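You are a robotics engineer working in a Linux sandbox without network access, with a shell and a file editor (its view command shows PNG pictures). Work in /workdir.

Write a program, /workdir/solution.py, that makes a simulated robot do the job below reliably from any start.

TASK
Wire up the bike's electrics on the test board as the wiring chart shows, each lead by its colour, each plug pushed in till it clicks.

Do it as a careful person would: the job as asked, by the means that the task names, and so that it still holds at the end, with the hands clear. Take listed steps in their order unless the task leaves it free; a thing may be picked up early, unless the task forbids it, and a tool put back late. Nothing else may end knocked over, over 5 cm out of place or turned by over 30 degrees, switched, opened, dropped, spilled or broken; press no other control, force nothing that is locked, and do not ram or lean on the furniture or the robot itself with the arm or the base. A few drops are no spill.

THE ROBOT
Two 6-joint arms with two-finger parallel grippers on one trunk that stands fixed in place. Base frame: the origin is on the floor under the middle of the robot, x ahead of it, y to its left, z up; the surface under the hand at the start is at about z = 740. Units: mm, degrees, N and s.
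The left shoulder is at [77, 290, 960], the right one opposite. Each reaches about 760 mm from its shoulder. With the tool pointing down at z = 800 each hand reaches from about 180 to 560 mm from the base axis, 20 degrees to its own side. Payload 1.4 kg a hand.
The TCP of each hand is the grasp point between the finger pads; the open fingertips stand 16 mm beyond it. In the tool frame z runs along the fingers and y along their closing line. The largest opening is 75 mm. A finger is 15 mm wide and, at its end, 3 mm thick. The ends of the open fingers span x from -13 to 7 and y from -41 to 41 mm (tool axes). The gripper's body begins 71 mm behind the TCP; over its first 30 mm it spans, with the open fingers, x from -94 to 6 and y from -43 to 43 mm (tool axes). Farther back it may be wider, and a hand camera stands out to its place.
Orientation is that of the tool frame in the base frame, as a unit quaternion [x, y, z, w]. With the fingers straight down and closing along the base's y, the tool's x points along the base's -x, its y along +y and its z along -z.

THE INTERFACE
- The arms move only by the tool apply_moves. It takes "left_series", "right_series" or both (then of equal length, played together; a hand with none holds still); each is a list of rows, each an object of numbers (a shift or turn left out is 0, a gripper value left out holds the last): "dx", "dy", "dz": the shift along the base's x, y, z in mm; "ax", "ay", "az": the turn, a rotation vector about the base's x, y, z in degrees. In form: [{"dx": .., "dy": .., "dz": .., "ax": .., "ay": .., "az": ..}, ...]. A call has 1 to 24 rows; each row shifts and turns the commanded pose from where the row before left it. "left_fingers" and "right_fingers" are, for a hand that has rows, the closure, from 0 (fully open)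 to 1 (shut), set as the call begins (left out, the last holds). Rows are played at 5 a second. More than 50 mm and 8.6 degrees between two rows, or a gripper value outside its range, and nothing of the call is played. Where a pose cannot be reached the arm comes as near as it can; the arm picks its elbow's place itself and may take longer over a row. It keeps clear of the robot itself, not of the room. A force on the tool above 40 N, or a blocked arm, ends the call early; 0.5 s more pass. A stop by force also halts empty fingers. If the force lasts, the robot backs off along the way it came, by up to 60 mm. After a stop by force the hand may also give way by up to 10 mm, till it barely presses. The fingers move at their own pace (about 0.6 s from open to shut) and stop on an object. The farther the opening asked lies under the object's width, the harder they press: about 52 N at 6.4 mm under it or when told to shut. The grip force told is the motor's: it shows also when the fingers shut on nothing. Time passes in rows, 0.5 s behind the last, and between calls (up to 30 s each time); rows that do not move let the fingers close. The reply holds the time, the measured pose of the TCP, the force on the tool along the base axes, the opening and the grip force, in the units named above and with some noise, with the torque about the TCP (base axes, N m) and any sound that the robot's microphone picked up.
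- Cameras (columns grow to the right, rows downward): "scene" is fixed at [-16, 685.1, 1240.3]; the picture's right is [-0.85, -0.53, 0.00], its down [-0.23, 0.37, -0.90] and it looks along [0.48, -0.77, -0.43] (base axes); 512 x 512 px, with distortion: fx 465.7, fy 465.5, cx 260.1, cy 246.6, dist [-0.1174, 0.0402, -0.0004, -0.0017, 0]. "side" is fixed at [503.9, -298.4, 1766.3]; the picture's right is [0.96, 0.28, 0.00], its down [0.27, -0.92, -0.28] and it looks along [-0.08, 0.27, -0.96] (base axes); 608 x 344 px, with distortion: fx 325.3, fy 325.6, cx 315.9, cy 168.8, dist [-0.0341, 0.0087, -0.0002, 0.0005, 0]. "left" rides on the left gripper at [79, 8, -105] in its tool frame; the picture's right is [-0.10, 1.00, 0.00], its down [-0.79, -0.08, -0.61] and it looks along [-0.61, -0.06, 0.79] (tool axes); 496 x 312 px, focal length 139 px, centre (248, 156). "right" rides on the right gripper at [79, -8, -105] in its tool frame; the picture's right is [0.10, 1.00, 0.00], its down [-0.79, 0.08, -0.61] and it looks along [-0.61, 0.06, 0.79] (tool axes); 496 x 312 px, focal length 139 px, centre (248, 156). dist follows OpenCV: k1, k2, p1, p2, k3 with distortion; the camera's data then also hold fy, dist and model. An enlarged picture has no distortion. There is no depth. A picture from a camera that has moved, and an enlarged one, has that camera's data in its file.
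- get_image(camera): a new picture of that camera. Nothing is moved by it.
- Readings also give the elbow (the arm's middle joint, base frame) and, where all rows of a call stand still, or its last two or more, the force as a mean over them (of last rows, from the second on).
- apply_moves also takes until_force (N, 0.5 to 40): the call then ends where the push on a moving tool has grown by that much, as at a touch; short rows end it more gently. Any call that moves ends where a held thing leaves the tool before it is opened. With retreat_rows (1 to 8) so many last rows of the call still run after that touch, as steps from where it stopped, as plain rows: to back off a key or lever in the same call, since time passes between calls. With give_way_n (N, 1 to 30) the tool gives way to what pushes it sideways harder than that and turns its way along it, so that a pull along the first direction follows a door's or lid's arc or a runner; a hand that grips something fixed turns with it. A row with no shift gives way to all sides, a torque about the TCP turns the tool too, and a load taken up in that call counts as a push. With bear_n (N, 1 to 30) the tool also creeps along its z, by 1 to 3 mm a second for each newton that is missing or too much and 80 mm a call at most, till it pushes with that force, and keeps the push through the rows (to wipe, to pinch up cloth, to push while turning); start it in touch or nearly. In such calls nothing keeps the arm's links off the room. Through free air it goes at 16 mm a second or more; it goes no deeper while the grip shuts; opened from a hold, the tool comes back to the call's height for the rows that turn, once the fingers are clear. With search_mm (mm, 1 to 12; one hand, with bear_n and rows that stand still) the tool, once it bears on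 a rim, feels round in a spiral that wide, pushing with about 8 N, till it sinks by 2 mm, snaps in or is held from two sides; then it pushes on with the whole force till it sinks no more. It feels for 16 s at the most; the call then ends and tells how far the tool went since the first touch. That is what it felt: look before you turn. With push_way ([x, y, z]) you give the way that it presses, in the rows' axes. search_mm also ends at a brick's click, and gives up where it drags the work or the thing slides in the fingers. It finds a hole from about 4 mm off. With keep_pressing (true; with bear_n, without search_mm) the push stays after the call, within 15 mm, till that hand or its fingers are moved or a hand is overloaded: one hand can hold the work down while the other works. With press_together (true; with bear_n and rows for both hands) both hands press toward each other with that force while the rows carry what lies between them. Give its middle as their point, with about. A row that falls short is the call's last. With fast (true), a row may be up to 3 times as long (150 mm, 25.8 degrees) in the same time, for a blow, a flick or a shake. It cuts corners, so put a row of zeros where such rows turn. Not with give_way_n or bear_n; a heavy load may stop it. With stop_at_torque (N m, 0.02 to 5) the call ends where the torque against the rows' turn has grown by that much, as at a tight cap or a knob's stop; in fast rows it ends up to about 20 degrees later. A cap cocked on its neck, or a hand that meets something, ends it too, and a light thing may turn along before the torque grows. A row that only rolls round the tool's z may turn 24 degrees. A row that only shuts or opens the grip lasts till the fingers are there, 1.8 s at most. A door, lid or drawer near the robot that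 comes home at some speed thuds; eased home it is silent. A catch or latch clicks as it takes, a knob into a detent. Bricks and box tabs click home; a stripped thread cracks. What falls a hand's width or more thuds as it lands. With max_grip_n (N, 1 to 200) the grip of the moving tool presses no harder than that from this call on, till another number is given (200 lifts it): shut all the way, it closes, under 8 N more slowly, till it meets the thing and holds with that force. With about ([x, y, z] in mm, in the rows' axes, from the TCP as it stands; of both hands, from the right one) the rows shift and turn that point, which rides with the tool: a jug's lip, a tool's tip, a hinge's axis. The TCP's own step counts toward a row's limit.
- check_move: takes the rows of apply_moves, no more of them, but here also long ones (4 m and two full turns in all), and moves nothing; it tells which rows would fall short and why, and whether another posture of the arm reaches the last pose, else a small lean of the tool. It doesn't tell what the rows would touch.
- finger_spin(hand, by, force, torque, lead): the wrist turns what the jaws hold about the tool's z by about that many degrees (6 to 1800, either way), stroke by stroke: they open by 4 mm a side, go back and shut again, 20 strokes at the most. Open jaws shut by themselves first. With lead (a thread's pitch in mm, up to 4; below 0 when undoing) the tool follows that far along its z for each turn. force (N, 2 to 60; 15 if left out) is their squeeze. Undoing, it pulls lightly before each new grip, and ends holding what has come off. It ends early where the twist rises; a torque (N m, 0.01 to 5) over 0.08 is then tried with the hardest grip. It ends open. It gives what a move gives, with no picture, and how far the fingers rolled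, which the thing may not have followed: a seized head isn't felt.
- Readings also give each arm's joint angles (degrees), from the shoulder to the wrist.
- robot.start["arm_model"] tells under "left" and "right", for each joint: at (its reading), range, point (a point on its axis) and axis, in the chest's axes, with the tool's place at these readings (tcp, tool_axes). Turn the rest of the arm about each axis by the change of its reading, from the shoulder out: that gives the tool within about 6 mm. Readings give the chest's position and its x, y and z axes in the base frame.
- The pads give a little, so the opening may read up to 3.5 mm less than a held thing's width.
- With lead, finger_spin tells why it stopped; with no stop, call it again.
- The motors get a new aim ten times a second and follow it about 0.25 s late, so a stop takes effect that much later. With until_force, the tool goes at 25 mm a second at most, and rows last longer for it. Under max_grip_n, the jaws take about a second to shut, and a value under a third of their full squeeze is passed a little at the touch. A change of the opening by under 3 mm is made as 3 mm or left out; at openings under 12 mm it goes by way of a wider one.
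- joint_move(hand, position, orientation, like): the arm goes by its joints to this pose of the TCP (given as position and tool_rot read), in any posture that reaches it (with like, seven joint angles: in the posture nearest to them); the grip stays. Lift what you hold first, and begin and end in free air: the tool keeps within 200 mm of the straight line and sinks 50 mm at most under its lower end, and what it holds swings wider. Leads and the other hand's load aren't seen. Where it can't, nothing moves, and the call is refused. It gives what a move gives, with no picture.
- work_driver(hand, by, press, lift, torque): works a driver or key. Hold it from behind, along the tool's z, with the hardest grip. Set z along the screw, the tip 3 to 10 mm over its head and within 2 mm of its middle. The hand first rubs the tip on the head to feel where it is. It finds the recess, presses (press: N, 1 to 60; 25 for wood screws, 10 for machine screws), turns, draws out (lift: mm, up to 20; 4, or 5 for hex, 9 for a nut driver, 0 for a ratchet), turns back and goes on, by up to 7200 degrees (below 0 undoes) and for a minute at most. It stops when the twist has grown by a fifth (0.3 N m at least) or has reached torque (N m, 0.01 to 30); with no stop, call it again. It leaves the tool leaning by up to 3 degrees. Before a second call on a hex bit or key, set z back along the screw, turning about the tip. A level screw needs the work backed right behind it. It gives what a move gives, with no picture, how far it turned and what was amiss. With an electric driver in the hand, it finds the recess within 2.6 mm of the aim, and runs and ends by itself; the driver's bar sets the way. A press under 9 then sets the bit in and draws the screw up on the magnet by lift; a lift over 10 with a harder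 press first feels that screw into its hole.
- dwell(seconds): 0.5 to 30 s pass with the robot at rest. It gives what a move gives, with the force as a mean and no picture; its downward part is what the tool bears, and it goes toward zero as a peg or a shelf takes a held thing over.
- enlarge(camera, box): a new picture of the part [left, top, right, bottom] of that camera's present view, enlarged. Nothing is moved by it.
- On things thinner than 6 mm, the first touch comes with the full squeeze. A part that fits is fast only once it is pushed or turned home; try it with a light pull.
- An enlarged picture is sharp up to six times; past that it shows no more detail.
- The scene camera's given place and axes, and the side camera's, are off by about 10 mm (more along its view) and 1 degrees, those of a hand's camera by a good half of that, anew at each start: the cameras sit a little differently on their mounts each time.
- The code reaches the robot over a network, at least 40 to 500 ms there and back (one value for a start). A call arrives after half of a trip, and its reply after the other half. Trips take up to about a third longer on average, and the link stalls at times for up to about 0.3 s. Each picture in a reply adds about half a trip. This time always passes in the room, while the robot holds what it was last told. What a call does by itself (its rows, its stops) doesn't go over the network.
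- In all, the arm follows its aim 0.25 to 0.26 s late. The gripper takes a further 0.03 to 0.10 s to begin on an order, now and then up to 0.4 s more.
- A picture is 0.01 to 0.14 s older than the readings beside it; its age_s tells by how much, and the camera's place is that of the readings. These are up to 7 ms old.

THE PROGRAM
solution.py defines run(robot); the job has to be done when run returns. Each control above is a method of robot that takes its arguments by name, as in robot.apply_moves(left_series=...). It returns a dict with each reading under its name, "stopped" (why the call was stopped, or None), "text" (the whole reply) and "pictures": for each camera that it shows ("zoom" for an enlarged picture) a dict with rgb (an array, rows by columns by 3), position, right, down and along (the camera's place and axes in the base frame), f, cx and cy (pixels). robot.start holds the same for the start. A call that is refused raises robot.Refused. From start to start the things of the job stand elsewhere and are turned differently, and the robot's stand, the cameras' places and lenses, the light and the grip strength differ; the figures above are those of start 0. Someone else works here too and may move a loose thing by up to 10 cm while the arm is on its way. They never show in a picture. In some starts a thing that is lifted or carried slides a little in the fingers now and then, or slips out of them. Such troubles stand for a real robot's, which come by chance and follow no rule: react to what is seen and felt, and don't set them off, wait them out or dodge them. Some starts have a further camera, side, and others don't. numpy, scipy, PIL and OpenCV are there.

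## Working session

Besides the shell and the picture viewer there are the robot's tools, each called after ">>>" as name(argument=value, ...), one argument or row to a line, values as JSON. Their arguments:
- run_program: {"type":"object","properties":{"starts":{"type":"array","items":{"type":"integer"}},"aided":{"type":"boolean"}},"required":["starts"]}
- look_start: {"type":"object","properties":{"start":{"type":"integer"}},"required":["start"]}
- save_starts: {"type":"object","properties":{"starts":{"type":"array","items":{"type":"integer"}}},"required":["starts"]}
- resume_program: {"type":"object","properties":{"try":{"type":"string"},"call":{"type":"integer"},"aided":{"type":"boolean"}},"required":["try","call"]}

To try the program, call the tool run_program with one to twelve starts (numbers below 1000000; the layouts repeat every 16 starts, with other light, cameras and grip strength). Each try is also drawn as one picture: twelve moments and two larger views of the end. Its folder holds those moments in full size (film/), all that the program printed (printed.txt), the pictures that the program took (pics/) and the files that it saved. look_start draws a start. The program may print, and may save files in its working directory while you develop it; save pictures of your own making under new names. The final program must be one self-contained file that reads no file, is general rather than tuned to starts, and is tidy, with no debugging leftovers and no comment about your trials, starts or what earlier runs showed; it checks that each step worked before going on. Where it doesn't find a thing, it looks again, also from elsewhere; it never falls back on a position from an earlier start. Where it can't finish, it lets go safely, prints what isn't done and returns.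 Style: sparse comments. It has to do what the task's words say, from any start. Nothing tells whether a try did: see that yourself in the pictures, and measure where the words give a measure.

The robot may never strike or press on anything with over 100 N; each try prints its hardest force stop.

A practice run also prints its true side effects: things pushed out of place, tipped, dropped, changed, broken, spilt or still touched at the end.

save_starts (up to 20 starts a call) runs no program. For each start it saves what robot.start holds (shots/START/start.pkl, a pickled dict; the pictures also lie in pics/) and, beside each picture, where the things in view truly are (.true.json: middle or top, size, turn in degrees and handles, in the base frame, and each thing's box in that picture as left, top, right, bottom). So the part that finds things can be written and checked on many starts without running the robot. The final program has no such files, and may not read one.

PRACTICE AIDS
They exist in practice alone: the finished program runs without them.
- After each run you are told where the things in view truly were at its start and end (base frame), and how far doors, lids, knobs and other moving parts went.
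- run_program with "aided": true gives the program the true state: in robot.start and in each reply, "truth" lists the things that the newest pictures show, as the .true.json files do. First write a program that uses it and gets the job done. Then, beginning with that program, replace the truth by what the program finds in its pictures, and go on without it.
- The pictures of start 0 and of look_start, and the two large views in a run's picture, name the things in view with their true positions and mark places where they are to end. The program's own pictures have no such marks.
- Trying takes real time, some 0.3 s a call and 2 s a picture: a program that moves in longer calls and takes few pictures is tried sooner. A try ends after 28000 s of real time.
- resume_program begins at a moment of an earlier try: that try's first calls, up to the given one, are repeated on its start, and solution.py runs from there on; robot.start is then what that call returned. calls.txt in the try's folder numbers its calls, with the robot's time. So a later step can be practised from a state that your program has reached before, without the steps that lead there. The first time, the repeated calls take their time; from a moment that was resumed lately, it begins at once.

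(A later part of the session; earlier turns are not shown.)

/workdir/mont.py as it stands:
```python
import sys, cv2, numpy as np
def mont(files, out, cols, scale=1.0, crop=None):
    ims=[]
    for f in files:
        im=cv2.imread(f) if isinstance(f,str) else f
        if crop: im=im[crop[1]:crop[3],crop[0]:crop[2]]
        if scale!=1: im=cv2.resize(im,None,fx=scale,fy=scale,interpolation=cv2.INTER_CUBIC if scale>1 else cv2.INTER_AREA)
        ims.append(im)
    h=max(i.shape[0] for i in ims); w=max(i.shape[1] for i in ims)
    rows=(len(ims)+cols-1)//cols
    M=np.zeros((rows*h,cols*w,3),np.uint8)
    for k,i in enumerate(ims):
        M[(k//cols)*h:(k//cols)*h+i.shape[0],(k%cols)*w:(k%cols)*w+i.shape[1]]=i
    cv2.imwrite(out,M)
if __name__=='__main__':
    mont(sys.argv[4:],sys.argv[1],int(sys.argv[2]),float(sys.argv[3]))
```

```bash
cd /workdir && cat src/60_hand.py
```

```text
TILT, BITE, OPENING, HOVER = 35., -7., 25., 45.
CLEARANCE = 80.
DIP = .06
SOCKET_BOX = [168, 85, 328, 186]
# Points of the fingers' front edges, the gripper's body and its camera (tool frame).
GRIPPER = np.array([[x, side * y, z] for side in (-1, 1) for x, y, z in
                    ((6, 16, 16), (-7, 16, 16), (-25, 20, -2), (-50, 28, -27), (-94, 43, -71), (6, 43, -71), (-94, 45, -110), (95, 25, -110))])
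# What hangs from the fingers: the point of the tool that it hangs from, its length down to the pin, and the tool's tilt when low.
Load = collections.namedtuple('Load', 'hook length tilt')


def over(thing, height=0., bite=BITE, tilt=TILT):
    """The tool's pose with its toes beside a plug or cord on the bench."""
    hand = tool([0, 0, 0], heading(thing[:3, 0]), tilt)
    return shifted(hand, np.r_[apply(thing, [bite, 0, 0])[:2], BENCH + height] - hand[:3, :3] @ TOE)


def rocking(peak, first, last, yaw):
    """Loads for a firm push that rocks a plug from one pitch to another, so that it cannot stay cocked."""
    t = np.linspace(0, 1, 13)
    firm, rest = np.c_[np.full(13, peak), first + (last - first) * t, yaw * np.sin(3 * np.pi * t)], [2, 0, 0]
    force, pitch, yaw = np.r_[np.linspace(rest, firm[0], 5)[2:-1], firm, np.linspace(firm[-1], rest, 8)[1:]].T
    return np.c_[force, 1 + .28 * np.maximum(force - 10, 0), pitch, yaw]


PROBE = [(force, .4 * force + min(force, 2.5), -.12 * force, 0) for force in (1, 2, 4, 6, 8, 10)]
PUSHES = [rocking(24, 1, -4.5, .8), rocking(26, 3, -7, 2.5), rocking(27, -7, 3, -2.5)]
PULL = [(force, back, 0, 0) for force, back in ((4, 2), (8, 4), (12, 6), (16, 9), (20, 12), (20, 15), (15, 18), (10, 21), (5, 24), (0, 27))]
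LYING = pose([0, 0, BENCH + BODY[2]], np.eye(3))
HELD = inverse(over(LYING)) @ LYING
WHOLE_LEAD = Load(apply(HELD, TAIL - [7, 0, 0]), CORD + 10, TILT)


class Hands(Station):
    """Takes plugs and cords up, lays them down and plugs them in."""

    def __init__(self, robot):
        super().__init__(robot)
        self.chart, self.filled, self.held = None, set(), None

    def clear(self, hand):
        x, y, z = apply(inverse(self.world.frame()) @ hand, GRIPPER).T
        return not (((x > -12) & (z < 18)) | ((x > -4) & (z < 58)) | ((x > 22) & (z < 200)) | (y < 15 - SOCKETS[-1] / 2 - WALL_GAP)).any()

    def can_take(self, arm, thing, **grasp):
        return self.clear(over(thing, **grasp)) and arm.reaches(over(thing, **grasp), over(thing, HOVER + 25, **grasp))

    def facing(self, hole, gap, held):
        """The tool's pose with the held plug's pin that far in front of a hole."""
        tip = pose(hole - gap * way(self.world.facing), turn('z', self.world.facing))
        return tip @ pose(-PIN_TIP, np.eye(3)) @ inverse(held)

    def home(self, socket):
        """The pose of a plug that is pushed home."""
        return pose(self.world.sockets()[socket], turn('z', self.world.facing)) @ pose([-BODY[0], 0, 0], np.eye(3))

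    def serves(self, arm, socket):
        hole = self.world.sockets()[socket]
        return arm.reaches(self.facing(hole, -35, HELD), shifted(self.facing(hole, 60, HELD), 35 * UP))

    def recognise(self, arm, colour, plug):
        """Looks closely at a plug from above it."""
        view = arm.look_at(plug[:3, 3], 32)
        seen, share = settle_on(view, colour, plug, 7.)
        if share < .7:
            others = [(p.pose, p.score) for p in find_plugs(view, self.world, [colour]) if distance(p.pose, plug) < 40]
            seen, share = max(others + [(seen, share)], key=lambda pair: pair[1])
        note('close', colour=colour, plug=seen, share=share, moved=difference(seen, plug), crowding=max(clutter(view, colour, seen)))
        if share < .45:
            raise Trouble(f'no {colour} plug there')
        return Plug(colour, seen, share, *clutter(view, colour, seen))

    def hover(self, arm, plug):
        for _ in range(3):
            arm.travel(over(plug.pose, HOVER), opening=OPENING, still=2)
            before, plug = plug, self.recognise(arm, plug.colour, plug.pose)
            change = difference(plug.pose, before.pose)
            if not self.can_take(arm, plug.pose):
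                break
            if np.linalg.norm(change[:2]) < 15 and abs(change[5]) < 15:
                return plug
        raise Trouble(f'the {plug.colour} plug lies otherwise than expected')

    def touch_down(self, arm, plug):
        """Sets the toes on the bench beside a plug. Returns its pose and whether it lies well for a grip."""
        colour, guess, bite = plug.colour, plug.pose, BITE
        arm.move(over(guess, 18), pace=15)
        for tolerance in (3.5, 4.2, 5.):
            arm.settle(over(guess, 18, bite), 1.5)
            arm.alight(over(guess, -4.5, bite))
            toe = apply(arm.tool, TOE)[2]
            view = arm.look_at(apply(arm.tool, HELD[:3, 3]), 22)
            seen, share = fit_between_fingers(view, colour, guess, toe)
            if share < .5 and plug.score > .7:
                seen, share = shifted(guess, UP * min(toe - BENCH, 1)), .5
            pitch, rise = np.degrees(seen[2, 0]) + .8, seen[2, 3] - BODY[2] - .5 - toe
            flat = -3 < pitch < 6 and abs(rise) < 2 and share > .6 and abs(seen[2, 1]) < .25
            if flat:
                seen, share = fit_plug([view], colour, seen, lying(toe, .15), 3.)
            off = (over(seen)[:3, 3] - arm.tool[:3, 3]) @ guess[:3, :3]
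            note('touch', colour=colour, toe=toe - BENCH, pitch=pitch, rise=rise, share=share, off=off, plug=seen)
            if share < .4 or toe > BENCH + 6.5 or rise < -5.5:
                break
            if flat and abs(toe - BENCH) < 3.2:
                self.world.touches.append((arm.geometry, arm.read, arm.q))
            if abs(off[0]) < tolerance and abs(off[1]) < 4.5:
                return seen, -16 < pitch < 8 and -4.5 < rise < 5.5
            guess, bite = seen, BITE - 1 - np.clip(.35 * off[0], -3.5, 2)
            self.rig.play({arm: [shifted(arm.aim, 23 * UP)]}, pace=12)
        raise Trouble(f'the fingers did not get down beside the {colour} plug')

    def close_on(self, arm, plug):
        arm.grip(0)
        note('shut', opening=arm.opening)
        if not 10.5 < arm.opening < 13.6:
            raise Trouble('the fingers did not close on the plug alone')
        held = inverse(arm.tool) @ plug
        self.held = pose(held[:3, 3] * [1, 0, 1], turn('y', np.degrees(np.arctan2(-held[2, 0], held[0, 0]))))

    def pick(self, arm, plug, setbacks):
        """Takes a plug. Tells whether that hold will do for plugging in."""
        plug = self.hover(arm, plug)
        if plug.cover > 1 + setbacks // 6 or plug.crowding > 1.2 + setbacks:
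            raise Trouble(f'something lies on or beside the {plug.colour} plug')
        seen, firm = self.touch_down(arm, plug)
        height = arm.tool[2, 3]
        self.close_on(arm, seen)
        firm &= arm.tool[2, 3] < height + 3
        arm.move(shifted(arm.tool, 30 * UP - 10 * seen[:3, 0]), pace=15, still=0)
        self.still_holds(arm)
        return firm

    def pinch(self, arm, colour, cord, tilt):
        """Takes a cord where it lies on the bench."""
        arm.travel(over(cord, HOVER, 0, tilt), opening=OPENING - 3, still=2)
        view = arm.look_at(cord[:3, 3], 32)
        across = np.arange(-14, 14.1, .5)
        line = showing(view, colour, cord, patch((-4, 0, 4), across, 0)).reshape(3, -1).mean(0)
        line = ndimage.uniform_filter1d(line, 7) * (1 - (across / 30) ** 2)
        note('cord', colour=colour, cord=cord, best=line.max(), shift=across[line.argmax()])
        if line.max() < .4:
            raise Trouble(f'no {colour} cord there')
        cord = cord @ pose([0, across[line.argmax()], 0], np.eye(3))
        arm.move(over(cord, 16, 0, tilt), pace=15)
        arm.settle(over(cord, 16, 0, tilt), 1.5)
        arm.alight(over(cord, -5, 0, tilt))
        arm.grip(0)
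        note('shut', opening=arm.opening)
        if arm.opening > 5:
            raise Trouble(f'the fingers did not close on the {colour} cord alone')
        arm.move(shifted(arm.tool, 25 * UP), pace=12, still=0)

    def still_holds(self, arm):
        if not 10.5 < arm.opening < 13.6:
            self.held = None
            raise Trouble('the plug slipped from the fingers')

    def let_go(self, arm):
        back = -unit(arm.tool[:3, 2] * [1, 1, 0] + 1e-6)
        self.held = None
        arm.grip(max(OPENING, arm.opening + 8))
        arm.move(shifted(arm.tool, 20 * UP + 4 * back), shifted(arm.tool, 50 * UP + 10 * back), pace=15, still=0)

    def lay_down(self, arm, spot):
        arm.travel(shifted(over(spot, 35), -25 * spot[:3, 0]), pace=25, still=0)
        arm.move(over(spot, 14), pace=12)
        arm.alight(over(spot, 1))
        self.let_go(arm)

    def landing(self, arm, load, spot):
        """The way that lays a hanging plug on a spot, pin toward the board, and its cord behind it; None if there is none."""
        foot, back = apply(spot, PIN_TIP + [8, 0, -BODY[2]]), -way(self.world.facing)

        def stations(*steps):
            return [arm.aloft(load, foot + far * back + (load.length + high) * UP) for far, high in steps]

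        descent = stations((-12, CLEARANCE), (0, 0))
        if arm.reaches(*descent):
            for far in (170, 150, 130, 115, 100):
                run = max(far - 10, 120)
                drag = stations((.55 * far, -.45 * run), (far, -run))
                if arm.reaches(*drag[::-1]):
                    return descent + drag
        return None

    def hoist(self, arm, load, foot, spot):
        """Lifts a load clear of all other cords, straight above its foot, and lands it on a spot."""
        start, path = apply(arm.tool, load.hook), self.landing(arm, load, spot)
        if path is None:
            raise Trouble('the place for the lead is out of reach')
        top = np.array([np.clip(foot[0], 340, self.world.board[0] - 60), foot[1], BENCH + load.length + CLEARANCE])
        arm.sweep([arm.within_reach(arm.aloft(load, start + k * (top - start))) for k in (.3, .55, .8, 1)])
        note('hoisted', opening=arm.opening, hook=apply(arm.tool, load.hook), hand=arm.hand)
        if self.held is not None:
            self.still_holds(arm)
        arm.sweep(path[:1])
        note('hanging', opening=arm.opening, hook=apply(arm.tool, load.hook), hand=arm.hand)
        arm.sweep(path[1:])
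        note('landed', opening=arm.opening, spot=spot, hand=arm.hand)
        if self.held is not None:
            self.still_holds(arm)

    def sight(self, arm, socket):
        """Brings the held plug before a socket and returns where that is."""
        hole = self.world.sockets()[socket]
        arm.travel(shifted(self.facing(hole, 60, self.held), 25 * UP), pace=25, still=0)
        arm.move(self.facing(hole, 30, self.held), pace=15)
        self.still_holds(arm)
        arm.settle(self.facing(hole, 28, self.held), tries=1)
        view = arm.look(SOCKET_BOX)
        self.world.sight(view, 6, self.filled)
        self.world.fit()
        note('sight', socket=socket, holes=list(view.holes), shift=self.world.locate(view, socket) - hole, held=self.held)
        return self.world.locate(view, socket)

    def drive(self, arm, hole, pushes):
        """Pushes a plug that has entered its socket, bearing down the more the hand rides up. Tells if it clicked."""
        pin, ahead, start = apply(self.held, PIN_TIP), way(self.world.facing), arm.read
        first, dip = apply(arm.tool, pin) - hole, DIP
        for loads in pushes:
            clicked = arm.push(start, pin, ahead, loads, dip)
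            now = apply(arm.tool, pin) - hole
            note('push', now=now, clicked=clicked, stopped=self.rig.reading['stopped'])
            if clicked:
                return True
            if max(first @ ahead, now @ ahead + 1) < 4:
                break
            dip = np.clip(.03 + .035 * now[2], -.1, .22)
        return False

    def plug_in(self, arm, socket):
        """Feels the held plug into a socket and pushes it home. Tells if it clicked."""
        hole, held = self.sight(arm, socket), self.held
        pin, ahead = apply(held, PIN_TIP), way(self.world.facing)
        hits = 0
        for number, (left, up) in enumerate(((0, 0), (0, 2), (0, -2), (2, 0), (-2, 0), (0, 4))):
            aim = hole + left * way(self.world.facing + 90) + up * UP
            arm.move(self.facing(aim, 12, held), pace=10)
            arm.settle(self.facing(aim, 11, held))
            for gap in (7.5, 4.5, 1.5, -1.5):
                arm.glide(self.facing(aim, gap, held))
            clicked = arm.push(arm.aim, pin, ahead, PROBE, DIP)
            reached = apply(arm.tool, pin) - hole
            depth, astray = reached @ ahead, np.linalg.norm(reached) > 15
            note('probe', now=reached)
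            if not clicked and not astray and depth > (2.3 if number == 0 else .5):
                clicked, hits = self.drive(arm, aim, PUSHES), hits + 1
            note('try', socket=socket, aim=(left, up), clicked=clicked)
            if clicked:
                self.filled.add(socket)
                self.let_go(arm)
                return True
            self.still_holds(arm)
            if astray or depth < -3 or hits == 2:
                break
        arm.move(self.facing(hole, 25, held), pace=10)
        return False

    def seated_plug(self, view, socket):
        """The plug in a socket and how well it fits; if the hole shows instead, the socket is taken for empty."""
        hole, home = self.world.sockets()[socket], self.home(socket)
        spots = find_holes(view, HOLE_RADIUS * view.scale(hole) * np.array([.7, .85, 1]))
        if len(spots) and np.linalg.norm(spots - view.project(hole), axis=1).min() < 4 * view.scale(hole):
            note('empty', socket=socket)
            self.filled.discard(socket)
            return None, 0.
        return fit_plug([view], self.chart[socket], home, seated_in(home), 4.)

    def take_seated(self, arm, socket):
        """Grips a plug in its socket."""
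        def beside(plug, back):
            return plug @ inverse(HELD) @ pose([0, 0, -back], np.eye(3))

        self.use(arm)
        plug = self.home(socket)
        arm.travel(beside(plug, 60), opening=OPENING + 3, still=0)
        arm.move(beside(plug, 28), pace=15)
        seen, share = self.seated_plug(arm.look_at(plug[:3, 3], 26), socket)
        note('seated', socket=socket, share=share, off=None if seen is None else difference(seen, plug))
        if seen is None:
            raise Trouble(f'the {self.chart[socket]} plug has come out')
        if share > .5:
            plug = shifted(plug, seen[:3, 3] - plug[:3, 3])
        arm.glide(beside(plug, 0), pace=7)
        arm.settle(beside(plug, 0))
        self.close_on(arm, plug)

    def press_home(self, arm, socket):
        self.take_seated(arm, socket)
        self.drive(arm, self.world.sockets()[socket], PUSHES[:1])
        self.let_go(arm)

    def unplug(self, arm, socket):
        self.take_seated(arm, socket)
        pin, ahead, popped = apply(self.held, PIN_TIP), way(self.world.facing), self.rig.popped
        arm.push(arm.read, pin, -ahead, PULL)
        note('pulled', now=apply(arm.tool, pin) - self.world.sockets()[socket], heard=self.rig.heard, opening=arm.opening)
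        if (apply(arm.tool, pin) - self.world.sockets()[socket]) @ ahead > -4 or not 10.5 < arm.opening < 13.6:
            self.rig.popped = True
            self.let_go(arm)
            raise Trouble(f'the {self.chart[socket]} plug did not come out')
        self.rig.popped = popped
        self.filled.discard(socket)
```

```bash
cd /workdir && cat src/10_base.py src/40_arm.py
```

```text
"""Wires the test board: reads the chart, then plugs each lead into the two sockets of its colour."""
import collections
import contextlib
import copy
import itertools

import cv2
import numpy as np
from scipy import ndimage
from scipy.optimize import least_squares
from scipy.signal import find_peaks
from scipy.spatial.transform import Rotation

HANDS = ('left', 'right')
SIDE = {'left': 1, 'right': -1}
UP = np.array([0., 0., 1.])
WIDTH, HEIGHT = 496, 312
FOCAL = 138.8
BENCH = 740.

# The board: sockets along its front, from the lamp's end.
SOCKETS = np.array([0, 90.3, 157.8, 200.75, 243.75, 305, 348, 413.25, 456.25, 518.9, 561.9, 624.4, 667.4, 742.3])
SOCKET_HEIGHT = 38.
HOLE_RADIUS = 3.25
WALL_GAP = 85.
# The fingertip corner that the hand camera sees outermost: x, y beyond the pad, z (tool frame).
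TIP = np.array([6.5, 3.2, 14.7])
TOE = np.array([5.6, 0., 15.6])


class Trouble(Exception):
    """A step did not work out."""


def unit(v):
    return v / np.linalg.norm(v, axis=-1, keepdims=True)


def rot(vector):
    return Rotation.from_rotvec(vector).as_matrix()


def rot_log(matrix):
    return Rotation.from_matrix(matrix).as_rotvec()


def turn(axis, degrees):
    return rot(np.eye(3)['xyz'.index(axis)] * np.radians(degrees))


def wrap(degrees):
    return (degrees + 180) % 360 - 180


def heading(v):
    return np.degrees(np.arctan2(v[1], v[0]))


def way(degrees):
    return np.array([np.cos(np.radians(degrees)), np.sin(np.radians(degrees)), 0.])


def pose(position, axes):
    out = np.zeros(np.shape(axes)[:-2] + (4, 4))
    out[..., :3, :3], out[..., :3, 3], out[..., 3, 3] = axes, position, 1
    return out


def nudge(six):
    return pose(six[:3], rot(np.radians(six[3:6])))


def difference(a, b):
    return np.r_[a[:3, 3] - b[:3, 3], np.degrees(rot_log(a[:3, :3] @ b[:3, :3].T))]


def displaced(frame, step):
    return pose(frame[:3, 3] + step[:3], rot(np.radians(step[3:])) @ frame[:3, :3])


def shifted(frame, shift):
    return pose(frame[:3, 3] + shift, frame[:3, :3])


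def distance(a, b):
    return np.linalg.norm(a[:2, 3] - b[:2, 3])


def inverse(frame):
    return np.linalg.inv(frame)


def apply(frame, points):
    return np.asarray(points, float) @ frame[:3, :3].T + frame[:3, 3]


def tool(position, yaw, tilt, lean=0.):
    """Tool pose with the fingers tilted from straight down toward the heading yaw, and leaned to its left."""
    return pose(position, turn('z', yaw) @ turn('x', lean) @ turn('y', -tilt) @ np.diag([-1., 1., -1.]))


def sample(image, points):
    flat = np.asarray(points, np.float32).reshape(-1, 2) - np.float32(.5)
    count = len(flat)
    grid = np.zeros(((count // 512 + 1) * 512, 2), np.float32)
    grid[:count] = flat
    out = cv2.remap(image, grid.reshape(-1, 512, 2), None, cv2.INTER_LINEAR, borderMode=cv2.BORDER_REPLICATE)
    return out.reshape((-1,) + image.shape[2:])[:count].reshape(np.shape(points)[:-1] + image.shape[2:])


def inside(points, margin=0):
    return ((points > margin) & (points < [WIDTH - margin, HEIGHT - margin])).all(-1)


class Chain:
    """Kinematics of one arm."""
    JOINTS = [0, 1, 3, 4, 5, 6]

    def __init__(self, start, hand):
        model, origin = start['arm_model'][hand], np.array(start['chest position'])
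        self.at = np.radians(model['at'])[self.JOINTS]
        self.range = np.radians(model['range'])[self.JOINTS]
        self.point = np.array(model['point'])[self.JOINTS] + origin
        self.axis = unit(np.array(model['axis'])[self.JOINTS])
        self.cross = np.array([np.cross(np.eye(3), a) for a in self.axis])
        self.home = pose(model['tcp'] + origin, Rotation.from_matrix(np.transpose(model['tool_axes'])).as_matrix())

    def links(self, q):
        angle = (np.asarray(q) - self.at)[..., None, None]
        axes = np.eye(3) + np.sin(angle) * self.cross + (1 - np.cos(angle)) * (self.cross @ self.cross)
        frames = pose(self.point - (axes @ self.point[..., None])[..., 0], axes)
        for j in range(1, 6):
            frames[..., j, :, :] = frames[..., j - 1, :, :] @ frames[..., j, :, :]
        return frames

    def forward(self, q):
        return self.links(q)[..., 5, :, :] @ self.home

    def joints(self, q):
        frames = self.links(q)
        return (np.einsum('jab,jb->ja', frames[:, :3, :3], self.point) + frames[:, :3, 3],
                np.einsum('jab,jb->ja', frames[:, :3, :3], self.axis), frames[5] @ self.home)

    def solve(self, target, q=None):
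        """Joint angles for a pose, and by how much they miss it."""
        q = np.radians([20., 25, 100, 50, 90, 0]) if q is None else q
        weight = np.array([1, 1, 1, 200, 200, 200.])
        for _ in range(40):
            points, axes, now = self.joints(q)
            error = np.r_[target[:3, 3] - now[:3, 3], rot_log(target[:3, :3] @ now[:3, :3].T)] * weight
            if np.linalg.norm(error) < .05:
                break
            jac = np.r_[np.cross(axes, now[:3, 3] - points).T, axes.T] * weight[:, None]
            step = jac.T @ np.linalg.solve(jac @ jac.T + 100 * np.eye(6), error)
            q = np.clip(q + step * min(1, .4 / np.abs(step).max()), *self.range.T)
        return q, np.linalg.norm(error)


class Geometry:
    """What one arm's readings mean: errors of its tool, camera seat, base and joints."""
    TOOL, SEAT, BASE, JOINTS = slice(0, 6), slice(6, 12), slice(12, 15), slice(15, 33)
    SPREAD = np.array([5, 4, 5, .3, .3, .3] + [7, 7, 9, .6, .6, .6] + [3, 3, 4] + [1, 1, 1, 2.5, 2.5, 2.5] + [.3] * 12)

    def __init__(self, start, hand):
        self.hand, self.chain = hand, Chain(start, hand)
        self.errors = np.zeros(len(self.SPREAD))
        picture = start['pictures'][hand]
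        self.mount = inverse(read_pose(start, hand)) @ camera_pose(picture)
        self.white = np.percentile(np.reshape(picture['rgb'], (-1, 3)), 95, axis=0)

    def joint_errors(self, q, errors):
        offset, sine, cosine = errors[self.JOINTS].reshape(3, 6)
        return np.radians(offset + sine * np.sin(2 * q) + cosine * np.cos(2 * q))

    def true_tool(self, read, q, errors=None):
        e = self.errors if errors is None else errors
        moved = self.chain.forward(q + self.joint_errors(q, e)) @ inverse(self.chain.forward(q))
        return pose(e[self.BASE], np.eye(3)) @ moved @ read @ nudge(e[self.TOOL])

    def flange(self, target):
        return pose(-self.errors[self.BASE], np.eye(3)) @ target @ inverse(nudge(self.errors[self.TOOL]))

    def reading_at(self, target):
        flange = self.flange(target)
        true, _ = self.chain.solve(flange)
        q = true - self.joint_errors(true - self.joint_errors(true, self.errors), self.errors)
        return self.chain.forward(q) @ inverse(self.chain.forward(true)) @ flange

    def seat(self, errors=None):
        e = (self.errors if errors is None else errors)[self.SEAT]
        return pose(self.mount[:3, 3] + e[:3], rot(np.radians(e[3:])) @ self.mount[:3, :3])


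class View:
    """A hand camera's picture with the arm's state."""

    def __init__(self, picture, geometry, reading):
        hand = geometry.hand
        self.geometry, self.rgb = geometry, np.asarray(picture['rgb'])
        self.f, self.centre = picture['f'], np.array([picture['cx'], picture['cy']])
        self.q = np.radians(reading[hand + '_joint angles'])[Chain.JOINTS]
        self.opening = reading[hand + '_grip_width']
        self.read = camera_pose(picture) @ inverse(geometry.mount)
        self.holes, self.tips, self.shades = {}, None, None
        self.update()

    def update(self):
        self.tool = self.geometry.true_tool(self.read, self.q)
        self.camera = self.tool @ self.geometry.seat()

    def project(self, points):
        local = (np.asarray(points) - self.camera[:3, 3]) @ self.camera[:3, :3]
        return local[..., :2] / np.maximum(local[..., 2:], 1.) * self.f + self.centre

    def scale(self, point):
        return self.f / max((point - self.camera[:3, 3]) @ self.camera[:3, 2], 1.)

    def flat(self, pixels):
        return (np.asarray(pixels, float) - self.centre) / self.f

    def rays(self, pixels):
        xy = self.flat(pixels)
        return np.concatenate([xy, np.ones_like(xy[..., :1])], -1) @ self.camera[:3, :3].T

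    def on_level(self, pixels, z):
        rays = self.rays(pixels)
        return self.camera[:3, 3] + rays * (z - self.camera[2, 3]) / np.minimum(rays[..., 2:], -1e-3)

    def grey(self):
        return cv2.cvtColor(self.rgb, cv2.COLOR_RGB2GRAY).astype(np.float32)


def read_pose(reading, hand):
    return pose(reading[hand + '_position'], Rotation.from_quat(reading[hand + '_tool_rot']).as_matrix())


def camera_pose(picture):
    axes = np.c_[picture['right'], picture['down'], picture['along']]
    return pose(picture['position'], Rotation.from_matrix(axes).as_matrix())


class Arm:
    """One arm, moved in terms of where its tool truly is."""
    STIFFNESS = np.array([80, 80, 80, 15, 10, 10.])
    # Room that the elbow and the wrist joints need beside the wall.
    ROOM = np.array([88, 66, 66, 66.])

    def __init__(self, rig, hand):
        self.rig, self.hand, self.side = rig, hand, SIDE[hand]
        self.geometry = Geometry(rig.reading, hand)
        self.chain = self.geometry.chain
        self.aim = self.read

    @property
    def read(self):
        return read_pose(self.rig.reading, self.hand)

    @property
    def q(self):
        return np.radians(self.rig.reading[self.hand + '_joint angles'])[Chain.JOINTS]

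    @property
    def tool(self):
        return self.geometry.true_tool(self.read, self.q)

    @property
    def opening(self):
        return self.rig.reading[self.hand + '_grip_width']

    def reaches(self, *targets):
        for target in targets:
            true, miss = self.chain.solve(self.geometry.flange(target))
            q = true - self.geometry.joint_errors(true, self.geometry.errors)
            slack = min((q - self.chain.range[:, 0]).min(), (self.chain.range[:, 1] - q).min())
            if miss > 1 or slack < .1 or (self.chain.joints(true)[0][2:, 1] - self.ROOM).min() < self.rig.wall:
                return False
            # The hand camera has to stay in front of the robot's stand.
            x, y, z = apply(self.chain.forward(q), self.geometry.mount[:3, 3])
            if x < (203 if abs(y) < 470 and z < 1010 else 165):
                return False
        return True

    def within_reach(self, target):
        """The pose itself, or one nearer to the place in front of the shoulder."""
        inward = ([365, self.chain.point[0, 1], target[2, 3]] - target[:3, 3]) / 16
        return next((near for near in (shifted(target, k * inward) for k in range(17)) if self.reaches(near)), target)

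    def aloft(self, load, place):
        """The pose that hangs a load from a place: the higher that is, the more level the fingers."""
        rise = np.clip((place[2] - BENCH - 50) / 410, 0, 1)
        hand = tool([0, 0, 0], heading(place - self.chain.point[0]) * min(3 * rise, 1), load.tilt + (88 - load.tilt) * rise)
        return shifted(hand, place - hand[:3, :3] @ load.hook)

    def look(self, box):
        picture = self.rig.robot.enlarge(camera=self.hand, box=[int(b) for b in box])['pictures']['zoom']
        return View(picture, self.geometry, self.rig.reading)

    def look_at(self, points, margin):
        """An enlarged picture that holds the points with a margin in millimetres."""
        local = apply(inverse(self.tool @ self.geometry.seat()), np.reshape(points, (-1, 3)))
        depth = np.maximum(local[:, 2:], 20)
        pixels = local[:, :2] / depth * FOCAL + [WIDTH / 2, HEIGHT / 2]
        low, high = (pixels - margin * FOCAL / depth).min(0), (pixels + margin * FOCAL / depth).max(0)
        size = np.array([WIDTH, HEIGHT]) * np.clip(((high - low) / [WIDTH, HEIGHT]).max(), .17, 1)
        corner = np.clip((low + high - size) / 2, 0, [WIDTH, HEIGHT] - size)
        return self.look(np.r_[corner, corner + size].round())

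    def move(self, *targets, **options):
        self.rig.play({self: [self.geometry.reading_at(t) for t in targets]}, **options)

    def travel(self, target, **options):
        """Goes there over plugs and cords."""
        ends = [self.tool, target] if distance(self.tool, target) > 30 else []
        self.move(*[shifted(end, UP * (BENCH + 80 - end[2, 3])) for end in ends if end[2, 3] < BENCH + 80], target, **options)
        # A stop leaves the robot with an aim that it doesn't tell; in free air that shows.
        gap = difference(self.aim, self.read)
        if np.linalg.norm(gap[:3]) > 8 or np.linalg.norm(gap[3:]) > 1.8:
            note('resync', gap=gap)
            self.aim = self.read
            self.move(target, **options)

    def sweep(self, targets):
        """Passes through the poses, gathering and losing speed over one swing of a hanging lead."""
        path = [self.aim] + [self.geometry.reading_at(t) for t in targets]
        gaps = np.array([difference(b, a) for a, b in zip(path, path[1:])])
        ends = np.r_[0, np.cumsum(np.maximum(np.linalg.norm(gaps[:, :3], axis=1) / 46, np.linalg.norm(gaps[:, 3:], axis=1) / 8) + 1e-6)]
        count = int(max(min(1.5 * ends[-1] + 7, 24), ends[-1] + 7.5, 13))
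        speed = np.minimum(np.minimum(np.arange(count), np.arange(count)[::-1]) + .5, 6.3)
        places = np.interp(np.cumsum(speed) / speed.sum() * ends[-1], ends, np.arange(len(ends)))
        legs = np.minimum(places.astype(int), len(gaps) - 1)
        self.rig.play({self: [displaced(path[k], gaps[k] * (t - k)) for k, t in zip(legs, places)]}, pace=49, still=0)

    def glide(self, target, **options):
        """A short step from free air that keeps what has been learnt about sag and friction."""
        self.rig.play({self: [displaced(self.aim, difference(self.geometry.reading_at(target), self.read))]}, **options)

    def settle(self, target, within=1., tries=2):
        for _ in range(tries):
            gap = difference(target, self.tool)
            if np.linalg.norm(gap[:3]) < within and np.linalg.norm(gap[3:]) < 1.5 * within:
                break
            self.glide(target)

    def alight(self, target):
        """Comes down softly on the bench, which may stop the arm."""
        with contextlib.suppress(Trouble):
            self.glide(target, pace=4, still=2)

    def grip(self, opening):
        for _ in range(2):
            if not self.rig.send({self: [np.zeros(6)] * 4}, **{self.hand + '_fingers': 1 - opening / 75}):
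                break

    def push(self, start, point, direction, loads, dip=0.):
        """Presses a point of the tool along a direction and a little downward, in spite of the soft wrist. Tells if it clicked.

        A load is a force, a step ahead, and a pitch and a yaw about the point.
        """
        pivot, left, path = apply(start, point), np.cross(UP, direction), []
        for force, ahead, pitch, yaw in loads:
            axes = rot(np.radians(pitch * left + yaw * UP))
            base = pose(pivot + axes @ (start[:3, 3] - pivot) + ahead * direction, axes @ start[:3, :3])
            q, _ = self.chain.solve(base, self.q)
            points, axes, now = self.chain.joints(q)
            torque = np.cross(axes, apply(now, point) - points) @ (direction - dip * UP) * force / 1000
            path.append(self.chain.forward(q + torque / self.STIFFNESS) @ inverse(now) @ base)
        self.rig.send({self: rows_through([self.aim] + path, 49) + [np.zeros(6)] * (1 + (len(path) < 20))})
        return 'snap' in self.rig.heard and 'pop' not in self.rig.heard


def rows_through(path, pace):
    rows = []
    for start, end in zip(path, path[1:]):
        gap = difference(end, start)
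        count = int(max(np.linalg.norm(gap[:3]) / pace, np.linalg.norm(gap[3:]) / 8.3)) + 1
        rows += [gap / count] * count
    return rows


class Rig:
    """The robot's two arms and its latest reading."""

    def __init__(self, robot):
        self.robot, self.reading = robot, robot.start
        self.arms = [Arm(self, hand) for hand in HANDS]
        self.wall, self.heard, self.popped = -np.inf, '', False

    def send(self, steps, **options):
        """Plays rows. Returns why they were cut short, if they were."""
        self.heard = ''
        for first in range(0, max(len(rows) for rows in steps.values()), 24):
            part = {arm: rows[first:first + 24] for arm, rows in steps.items()}
            series = {arm.hand + '_series': [dict(zip(('dx', 'dy', 'dz', 'ax', 'ay', 'az'), map(float, row))) for row in rows]
                      for arm, rows in part.items()}
            try:
                self.reading = self.robot.apply_moves(**series, **options)
            except self.robot.Refused as refusal:
                raise Trouble(str(refusal))
            self.heard += str(self.reading.get('heard'))
            self.popped |= 'pop' in self.heard
            hitch = self.reading['stopped'] or next((key for key in self.reading if 'out of reach' in key), None)
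            for arm, rows in part.items():
                for row in rows:
                    arm.aim = displaced(arm.aim, row)
                if hitch:
                    arm.aim = arm.read
            if hitch:
                return hitch
        return None

    def play(self, paths, pace=40., still=1, opening=None):
        """Leads the arms through the poses, given as readings."""
        steps = {arm: rows_through([arm.aim] + path, pace) for arm, path in paths.items()}
        total = max(len(rows) for rows in steps.values()) + still
        fingers = {} if opening is None else {arm.hand + '_fingers': 1 - opening / 75 for arm in paths}
        hitch = self.send({arm: rows + [np.zeros(6)] * (total - len(rows)) for arm, rows in steps.items()}, **fingers)
        for arm in paths:
            if np.linalg.norm(difference(arm.aim, arm.read)[:3]) > 40:
                arm.aim, hitch = arm.read, f'the {arm.hand} arm did not follow'
        if hitch:
            raise Trouble(hitch)

    def mirrored(self, x, y, z, tilt):
        self.play({arm: [arm.geometry.reading_at(tool([x, arm.side * y, z], 0, tilt))] for arm in self.arms}, opening=75)
```

```bash
cd /workdir && ls runs | tail -15; ls runs/038_start52 runs/038_start52/film 2>/dev/null | head -40; cat sel2.py; cat t73.py
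```

```text
037_start45
037_start46
037_start47
037_start48
037_start49
038_start50
038_start51
038_start52
038_start53
038_start54
038_start55
038_start56
038_start57
038_start58
038_start59
runs/038_start52:
calls.txt
film
film.png
log.pkl
pics
printed.txt
solution.py

runs/038_start52/film:
00_0s.png
01_36s.png
02_75s.png
03_102s.png
04_144s.png
05_210s.png
06_293s.png
07_408s.png
08_565s.png
09_668s.png
10_787s.png
11_907s.png
"""python3 sel2.py cols scale RUN:i,j RUN:k ..."""
import sys,glob,cv2
from mont import mont
cols=int(sys.argv[1]); sc=float(sys.argv[2]); ims=[]
for spec in sys.argv[3:]:
    d,idx=spec.split(':')
    if '_' not in d: a,b=d.split('/'); d=f'{int(a):03d}_start{b}'
    fs=[f for f in sorted(glob.glob(f'runs/{d}/pics/*.png'),key=lambda f:int(f.split('/')[-1].split('_')[0])) if '/000_' not in f]
    for k in map(int,idx.split(',')):
        im=cv2.imread(fs[k])
        if im.shape[1]==496: im=im[::-1,::-1].copy()
        cv2.putText(im,d.split('start')[1]+':'+str(k),(4,22),0,.7,(0,255,255),2); ims.append(im)
mont(ims,'v/a.png',cols,sc)
import pickle,glob,sys
from lib import *
d='runs/'+sys.argv[1]; a,b=int(sys.argv[2]),int(sys.argv[3]); h=sys.argv[4]; col=sys.argv[5]
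L=pickle.load(open(d+'/log.pkl','rb')); n=0
for e in L[1:]:
    if e[0]=='note':
        if a<=n<=b and e[1] in('touch','close','shut','trouble'): print('     ',e[1],{k:(np.round(v[:3,3],1) if np.shape(v)==(4,4) else np.round(v,1) if not isinstance(v,str) else v) for k,v in e[2].items() if k in('plug','toe','share','off','text','opening')})
        continue
    n+=1
    if a<=n<=b and h+'_position' in e[2]:
        r=e[2]; rows=e[1].get(h+'_series',[])
        s=np.sum([[w[k] for k in('dx','dy','dz')] for w in rows],0) if rows else 0
        print(n,len(rows),'cmd',np.round(s,1),'pos',r[h+'_position'],'F',np.round(r[h+'_force']),'q',np.round(r[h+'_joint angles'])[Chain.JOINTS],[np.array(t['centre']).astype(int).tolist() for t in r['truth'] if t['name']==col+' plug'],(r['stopped'] or '')[:20])
```

```bash
cd /workdir && cat > t83.py <<'EOF'
import pickle,sys,numpy as np
d='runs/'+sys.argv[1]; col=sys.argv[2]
L=pickle.load(open(d+'/log.pkl','rb')); n=0; last=None
for e in L[1:]:
    if e[0]=='note':
        if e[1] in('depth',) : print('      ',n,e[1],e[2]['socket'],round(e[2]['share'],2),None if e[2]['off'] is None else np.round(e[2]['off'],1))
        elif e[1] in('press','unplug','take','push','seated'): print('      ',n,e[1],{k:(np.round(v,1) if isinstance(v,(np.ndarray,float)) and np.shape(v)!=(4,4) else v) for k,v in e[2].items() if np.shape(v)!=(4,4)})
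        continue
    n+=1
    r=e[2]
    t=[(np.round(t['centre'],0).astype(int).tolist()) for t in r.get('truth',[]) if t['name']==col+' plug']
    t=sorted(t,key=lambda c:c[1])
    if t and t!=last and all(c[2]>770 and c[2]<785 for c in t): print(n,t,r.get('heard'))
    if t: last=t
EOF
python3 t83.py 038_start52 purple | tail -60
```

```text
164 [[479, 70, 778], [399, 130, 774]] None
166 [[479, 70, 778], [436, 139, 778]] None
167 [[479, 70, 778], [441, 137, 777]] None
169 [[479, 70, 778], [456, 139, 778]] None
170 [[479, 70, 778], [458, 137, 779]] None
171 [[479, 70, 778], [458, 137, 778]] None
172 [[479, 70, 778], [461, 137, 777]] None
173 [[479, 70, 778], [465, 138, 778]] None
174 [[479, 70, 778], [467, 137, 778]] None
175 [[479, 70, 778], [470, 138, 778]] None
176 [[479, 70, 778], [473, 138, 778]] None
177 [[479, 70, 778], [479, 138, 777]] snap
       177 push {'now': array([9.8, 0.9, 0.1]), 'clicked': True, 'stopped': None}
       182 take {'colour': 'blue', 'hand': 'right', 'socket': 12}
       206 push {'now': array([11.2, -0.5,  1.7]), 'clicked': True, 'stopped': None}
       210 take {'colour': 'blue', 'hand': 'right', 'socket': 9}
       231 push {'now': array([12. ,  0.6,  1. ]), 'clicked': True, 'stopped': None}
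       237 take {'colour': 'green', 'hand': 'right', 'socket': 11}
       253 take {'colour': 'green', 'hand': 'right', 'socket': 13}
       263 take {'colour': 'green', 'hand': 'right', 'socket': 13}
       286 push {'now': array([10.5,  0.6,  0.6]), 'clicked': True, 'stopped': None}
       290 take {'colour': 'green', 'hand': 'right', 'socket': 11}
       310 push {'now': array([9.4, 0.9, 1.7]), 'clicked': True, 'stopped': None}
       317 take {'colour': 'orange', 'hand': 'left', 'socket': 3}
       346 take {'colour': 'orange', 'hand': 'right', 'socket': 6}
       371 push {'now': array([7.6, 0.1, 0.9]), 'clicked': True, 'stopped': None}
       375 take {'colour': 'orange', 'hand': 'right', 'socket': 3}
       396 push {'now': array([ 8.7, -0.6, -0.3]), 'clicked': True, 'stopped': None}
       405 take {'colour': 'white', 'hand': 'left', 'socket': 0}
       429 push {'now': array([9.4, 0.1, 1.1]), 'clicked': True, 'stopped': None}
       433 take {'colour': 'white', 'hand': 'left', 'socket': 4}
446 [[479, 70, 778], [479, 134, 778]] None
453 [[479, 70, 778], [479, 133, 778]] None
456 [[479, 70, 778], [478, 133, 778]] None
       459 push {'now': array([ 0.3,  4.6, -2.7]), 'clicked': False, 'stopped': None}
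       468 push {'now': array([ 7.9, -0. , -2.1]), 'clicked': True, 'stopped': None}
471 [[479, 70, 778], [477, 136, 778]] None
       474 take {'colour': 'red', 'hand': 'right', 'socket': 8}
       498 push {'now': array([11.3, -0.1,  0.7]), 'clicked': True, 'stopped': None}
       502 take {'colour': 'red', 'hand': 'right', 'socket': 5}
       523 push {'now': array([12.7,  0.6,  0.2]), 'clicked': True, 'stopped': None}
       527 depth 9 1.0 [ 0.2 -1.2  0.  -0.5 -0.5 -0.7]
       528 depth 10 1.0 [ 0.4 -1.4  0.  -1.5 -0.3 -0.8]
       529 depth 11 1.0 [ 0.6 -1.5 -0.  -0.5  0.  -0.1]
       530 depth 12 1.0 [-0.4 -1.2  0.   0.7 -0.  -1.2]
       531 depth 13 1.0 [-0.6 -0.9 -0.  -0.1  0.6  0.3]
       533 depth 6 1.0 [ 0.4  1.9  0.  -1.9  0.7 -1.3]
       534 depth 7 0.9 [ 1.1  1.8  0.  -3.1  0.6 -0.7]
       535 depth 8 1.0 [ 0.7  1.6 -0.   2.2  0.1  0.8]
       536 depth 9 0.98 [ 0.6  1.4  0.   0.2 -0.3  0.4]
       537 depth 10 1.0 [ 1.   1.2  0.   0.6 -0.2  0.8]
       539 depth 3 0.87 [-0.5  1.8  0.  -3.8 -0.3  0.5]
       540 depth 4 0.76 [-0.5  2.3  0.  -3.7 -0.5 -0.7]
       541 depth 5 0.98 [-0.3  2.2 -0.   0.9  0.   0.5]
       542 depth 6 1.0 [ 0.4  2.  -0.   0.9  0.3  0.5]
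       543 depth 7 1.0 [1.2 1.4 0.  1.  1.1 1.7]
       546 depth 0 0.33 [-0.1 -0.6  0.  -3.1  0.4 -1.1]
       547 depth 1 1.0 [-2.5 -1.9 -0.  -3.7  0.   2.8]
       548 depth 2 0.98 [-1.3 -0.5 -0.  -0.3  0.3  0.3]
       549 depth 3 0.88 [-1.9 -0.4 -0.  -1.1  0.   0.3]
```

```bash
cd /workdir && python3 t83.py 038_start56 purple | tail -110
```

```text
454 [[479, 220, 778], [454, 288, 781]] None
455 [[479, 220, 778], [457, 289, 779]] None
456 [[479, 220, 778], [459, 289, 778]] None
457 [[479, 220, 778], [463, 290, 778]] None
458 [[479, 220, 778], [467, 289, 778]] None
459 [[479, 220, 778], [469, 288, 778]] None
460 [[479, 220, 778], [472, 288, 778]] None
461 [[479, 220, 778], [476, 288, 777]] snap
       461 push {'now': array([ 8.2, -1.9, -0.3]), 'clicked': True, 'stopped': None}
462 [[479, 220, 778], [476, 288, 778]] None
       468 take {'colour': 'blue', 'hand': 'right', 'socket': 12}
       493 push {'now': array([8.1, 1.3, 1. ]), 'clicked': True, 'stopped': None}
       497 take {'colour': 'blue', 'hand': 'right', 'socket': 9}
       517 push {'now': array([11.6, -0.3,  0.9]), 'clicked': True, 'stopped': None}
       523 take {'colour': 'green', 'hand': 'right', 'socket': 13}
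       546 push {'now': array([9.1, 1. , 2.1]), 'clicked': True, 'stopped': None}
       550 take {'colour': 'green', 'hand': 'right', 'socket': 11}
       572 push {'now': array([9.9, 1.1, 0.7]), 'clicked': True, 'stopped': None}
       579 take {'colour': 'orange', 'hand': 'left', 'socket': 3}
       603 push {'now': array([11.5,  0.2,  0.6]), 'clicked': True, 'stopped': None}
       607 take {'colour': 'orange', 'hand': 'left', 'socket': 6}
       628 push {'now': array([10.5, -0.1,  1. ]), 'clicked': True, 'stopped': None}
       632 depth 0 0.32 [ 0.7 -0.6  0.  -2.9 -0.9  0.2]
       633 depth 1 0.93 [-1.8 -0.3 -0.   3.1 -0.   0.8]
       634 depth 2 1.0 [ 0.4 -0.8  0.  -0.  -0.5  0.1]
       635 depth 3 1.0 [ 0.5 -0.7 -0.  -0.5 -0.   0.2]
       637 depth 3 0.98 [ 0.5 -0.7  0.  -3.2 -0.4 -1. ]
       638 depth 4 0.85 [ 0.1 -0.4  0.  -4.5 -0.3 -2.1]
       639 depth 5 1.0 [ 0.3 -0.9  0.   1.4 -0.1 -0.8]
       640 depth 6 0.98 [ 0.5 -1.2 -0.   0.   0.5  0.1]
       641 depth 7 1.0 [-1.3 -0.6  0.   0.2 -0.8  0.1]
       644 depth 6 1.0 [-0.5  1.7  0.  -1.2  1.2 -1.6]
       645 depth 7 0.62 [-1.6  2.4  0.  15.9 -0.3  2.7]
       646 depth 8 1.0 [-1.2  1.4 -0.   3.5  0.   1.1]
       647 depth 9 1.0 [-0.7  1.2  0.   0.6 -0.1  0.2]
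       648 depth 10 0.98 [-1.   1.4  0.   0.2 -0.1  0.2]
       650 depth 9 0.98 [-0.1  0.7  0.  -1.  -0.1 -0.9]
       651 depth 10 1.0 [-0.6  0.4  0.  -2.6 -0.5 -0.5]
       652 depth 11 0.98 [-0.4  0.4 -0.   1.2  0.   0.6]
       653 depth 12 1.0 [-0.2  0.1  0.  -0.3 -0.2  0.3]
       654 depth 13 1.0 [ 0.6  0.5 -0.   0.   0.8  1.1]
       654 press {'socket': 1}
       658 seated {'socket': 1, 'share': np.float64(1.0), 'off': array([-3.9, -1.6, -0. , -1.7, -0. ,  0.1])}
       663 push {'now': array([ 6.2, -1.1,  1.1]), 'clicked': False, 'stopped': None}
       665 press {'socket': 7}
       669 seated {'socket': 7, 'share': np.float64(1.0), 'off': array([-0.9, -0.8, -0. ,  2.4, -0. ,  1.1])}
       672 push {'now': array([ 9.7, -0.8,  0.8]), 'clicked': False, 'stopped': None}
       676 depth 9 1.0 [-0.4  0.4  0.  -0.7  0.1 -0.7]
       677 depth 10 1.0 [-1.   0.1  0.  -2.5 -0.5 -0.5]
       678 depth 11 0.98 [-0.8  0.2 -0.   1.3  0.   0.6]
       679 depth 12 1.0 [-0.7 -0.1  0.  -0.  -0.2  0.2]
       680 depth 13 0.98 [ 0.1  0.4 -0.  -0.1  0.8  1.1]
       682 depth 6 1.0 [-0.2  0.9  0.  -1.6  1.4 -1.4]
       683 depth 7 0.67 [-1.5  1.6 -0.  20.4 -0.2  2. ]
       684 depth 8 1.0 [-1.   0.6 -0.   2.1  0.   0.9]
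       685 depth 9 1.0 [-0.5  0.6  0.   0.4  0.   0.2]
       686 depth 10 1.0 [-0.9  0.8  0.   0.3 -0.1  0.1]
       688 depth 3 0.98 [ 0.2 -0.9  0.  -3.6 -0.  -0.7]
       689 depth 4 0.77 [-0.2 -0.5  0.  -6.2 -0.1 -2. ]
       690 depth 5 0.98 [ 0.4 -0.5 -0.   1.7  0.1 -0.1]
       691 depth 6 1.0 [ 0.7 -0.9 -0.   1.3  0.4  0. ]
       692 depth 7 1.0 [-0.9 -0.2  0.  -1.3 -0.7 -0.3]
       695 depth 0 0.38 [ 0.7 -1.4  0.  -4.1 -0.9 -0.1]
       696 depth 1 0.93 [-2.  -0.7 -0.   3.3 -0.  -0.2]
       697 depth 2 1.0 [ 0.1 -1.5  0.  -0.5 -0.4 -0.1]
       698 depth 3 1.0 [ 0.2 -1.4 -0.  -0.9  0.1 -0. ]
       698 press {'socket': 1}
       701 seated {'socket': 1, 'share': np.float64(1.0), 'off': array([-2.8, -0. ,  0. ,  0.7, -0.2,  0.3])}
       704 push {'now': array([ 7.7, -0.2,  1.1]), 'clicked': False, 'stopped': None}
       708 depth 0 0.31 [ 0.7 -1.6  0.  -4.5 -0.8  0.2]
       709 depth 1 0.95 [-2.1 -0.9 -0.   3.2  0.  -0.4]
       710 depth 2 1.0 [-0.2 -1.8  0.  -0.4 -0.5 -0. ]
       711 depth 3 1.0 [-0.2 -1.8 -0.  -1.   0.1  0.1]
       713 depth 3 0.96 [ 0.5 -0.8  0.  -3.6 -0.3 -1. ]
       714 depth 4 0.81 [-0.1 -0.6  0.  -4.6 -0.3 -2. ]
       715 depth 5 1.0 [ 0.2 -0.9 -0.   0.4  0.  -0.6]
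       716 depth 6 0.98 [ 0.4 -1.4 -0.   0.8  0.5  0.1]
       717 depth 7 1.0 [-1.5 -0.6  0.  -1.2 -0.8 -0.5]
       720 depth 6 1.0 [-0.6  1.6  0.  -1.3  1.3 -1.6]
       721 depth 7 0.62 [-1.9  2.5  0.  15.7 -0.3  2.5]
       722 depth 8 1.0 [-1.3  1.3 -0.   3.3  0.   1.1]
       723 depth 9 1.0 [-0.9  1.2  0.   0.6  0.1  0.2]
       724 depth 10 0.98 [-1.2  1.4  0.   1.1 -0.2 -0. ]
       726 depth 9 1.0 [-0.3  0.5  0.  -3.  -0.3 -1.1]
       727 depth 10 1.0 [-0.8  0.2  0.  -2.6 -0.6 -0.5]
       728 depth 11 0.98 [-0.6  0.2 -0.   1.8  0.   0.7]
       729 depth 12 1.0 [-0.5 -0.2  0.  -0.1 -0.2  0.3]
       730 depth 13 0.98 [ 0.3  0.3 -0.  -0.   0.7  1.2]
       730 press {'socket': 7}
       733 seated {'socket': 7, 'share': np.float64(0.9), 'off': array([-0.2, -0.9, -0. ,  3.1, -0. ,  1.1])}
       738 push {'now': array([10.3, -1.5,  0.7]), 'clicked': False, 'stopped': None}
       742 depth 9 1.0 [-0.3  0.4  0.  -0.8 -0.  -0.7]
       743 depth 10 1.0 [-0.8  0.2  0.  -2.5 -0.5 -0.5]
       744 depth 11 0.98 [-0.7  0.2 -0.   1.3  0.   0.6]
       745 depth 12 1.0 [-0.5 -0.2  0.  -0.1 -0.2  0.3]
       746 depth 13 1.0 [ 0.3  0.3 -0.   0.1  0.7  1.2]
       748 depth 6 1.0 [-0.2  1.9  0.  -1.8  1.2 -1.6]
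       749 depth 7 0.63 [-1.5  2.4 -0.  16.  -0.2  1.6]
       750 depth 8 1.0 [-0.9  1.6 -0.   3.3  0.   1.1]
       751 depth 9 1.0 [-0.5  1.3  0.   1.  -0.1  0.3]
       752 depth 10 0.98 [-0.7  1.4  0.   1.  -0.4  0.1]
       754 depth 3 1.0 [ 0.8 -1.6  0.  -3.3  0.  -0.9]
       755 depth 4 0.73 [ 0.3 -1.2  0.  -6.5 -0.1 -2. ]
       756 depth 5 1.0 [ 0.8 -1.2 -0.   2.2  0.1  0.1]
       757 depth 6 1.0 [ 1.1 -1.6 -0.   1.2  0.4  0. ]
       758 depth 7 0.98 [-0.6 -1.2  0.  -1.  -0.5  0.8]
       761 depth 0 0.43 [ 0.4 -1.7  0.  -3.2 -1.1  0.1]
       762 depth 1 0.96 [-2.2 -0.7 -0.   4.1  0.  -0.3]
       763 depth 2 1.0 [-0.3 -1.7  0.  -0.4 -0.4 -0. ]
       764 depth 3 1.0 [-0.3 -1.5 -0.  -1.3  0.2 -0. ]
```

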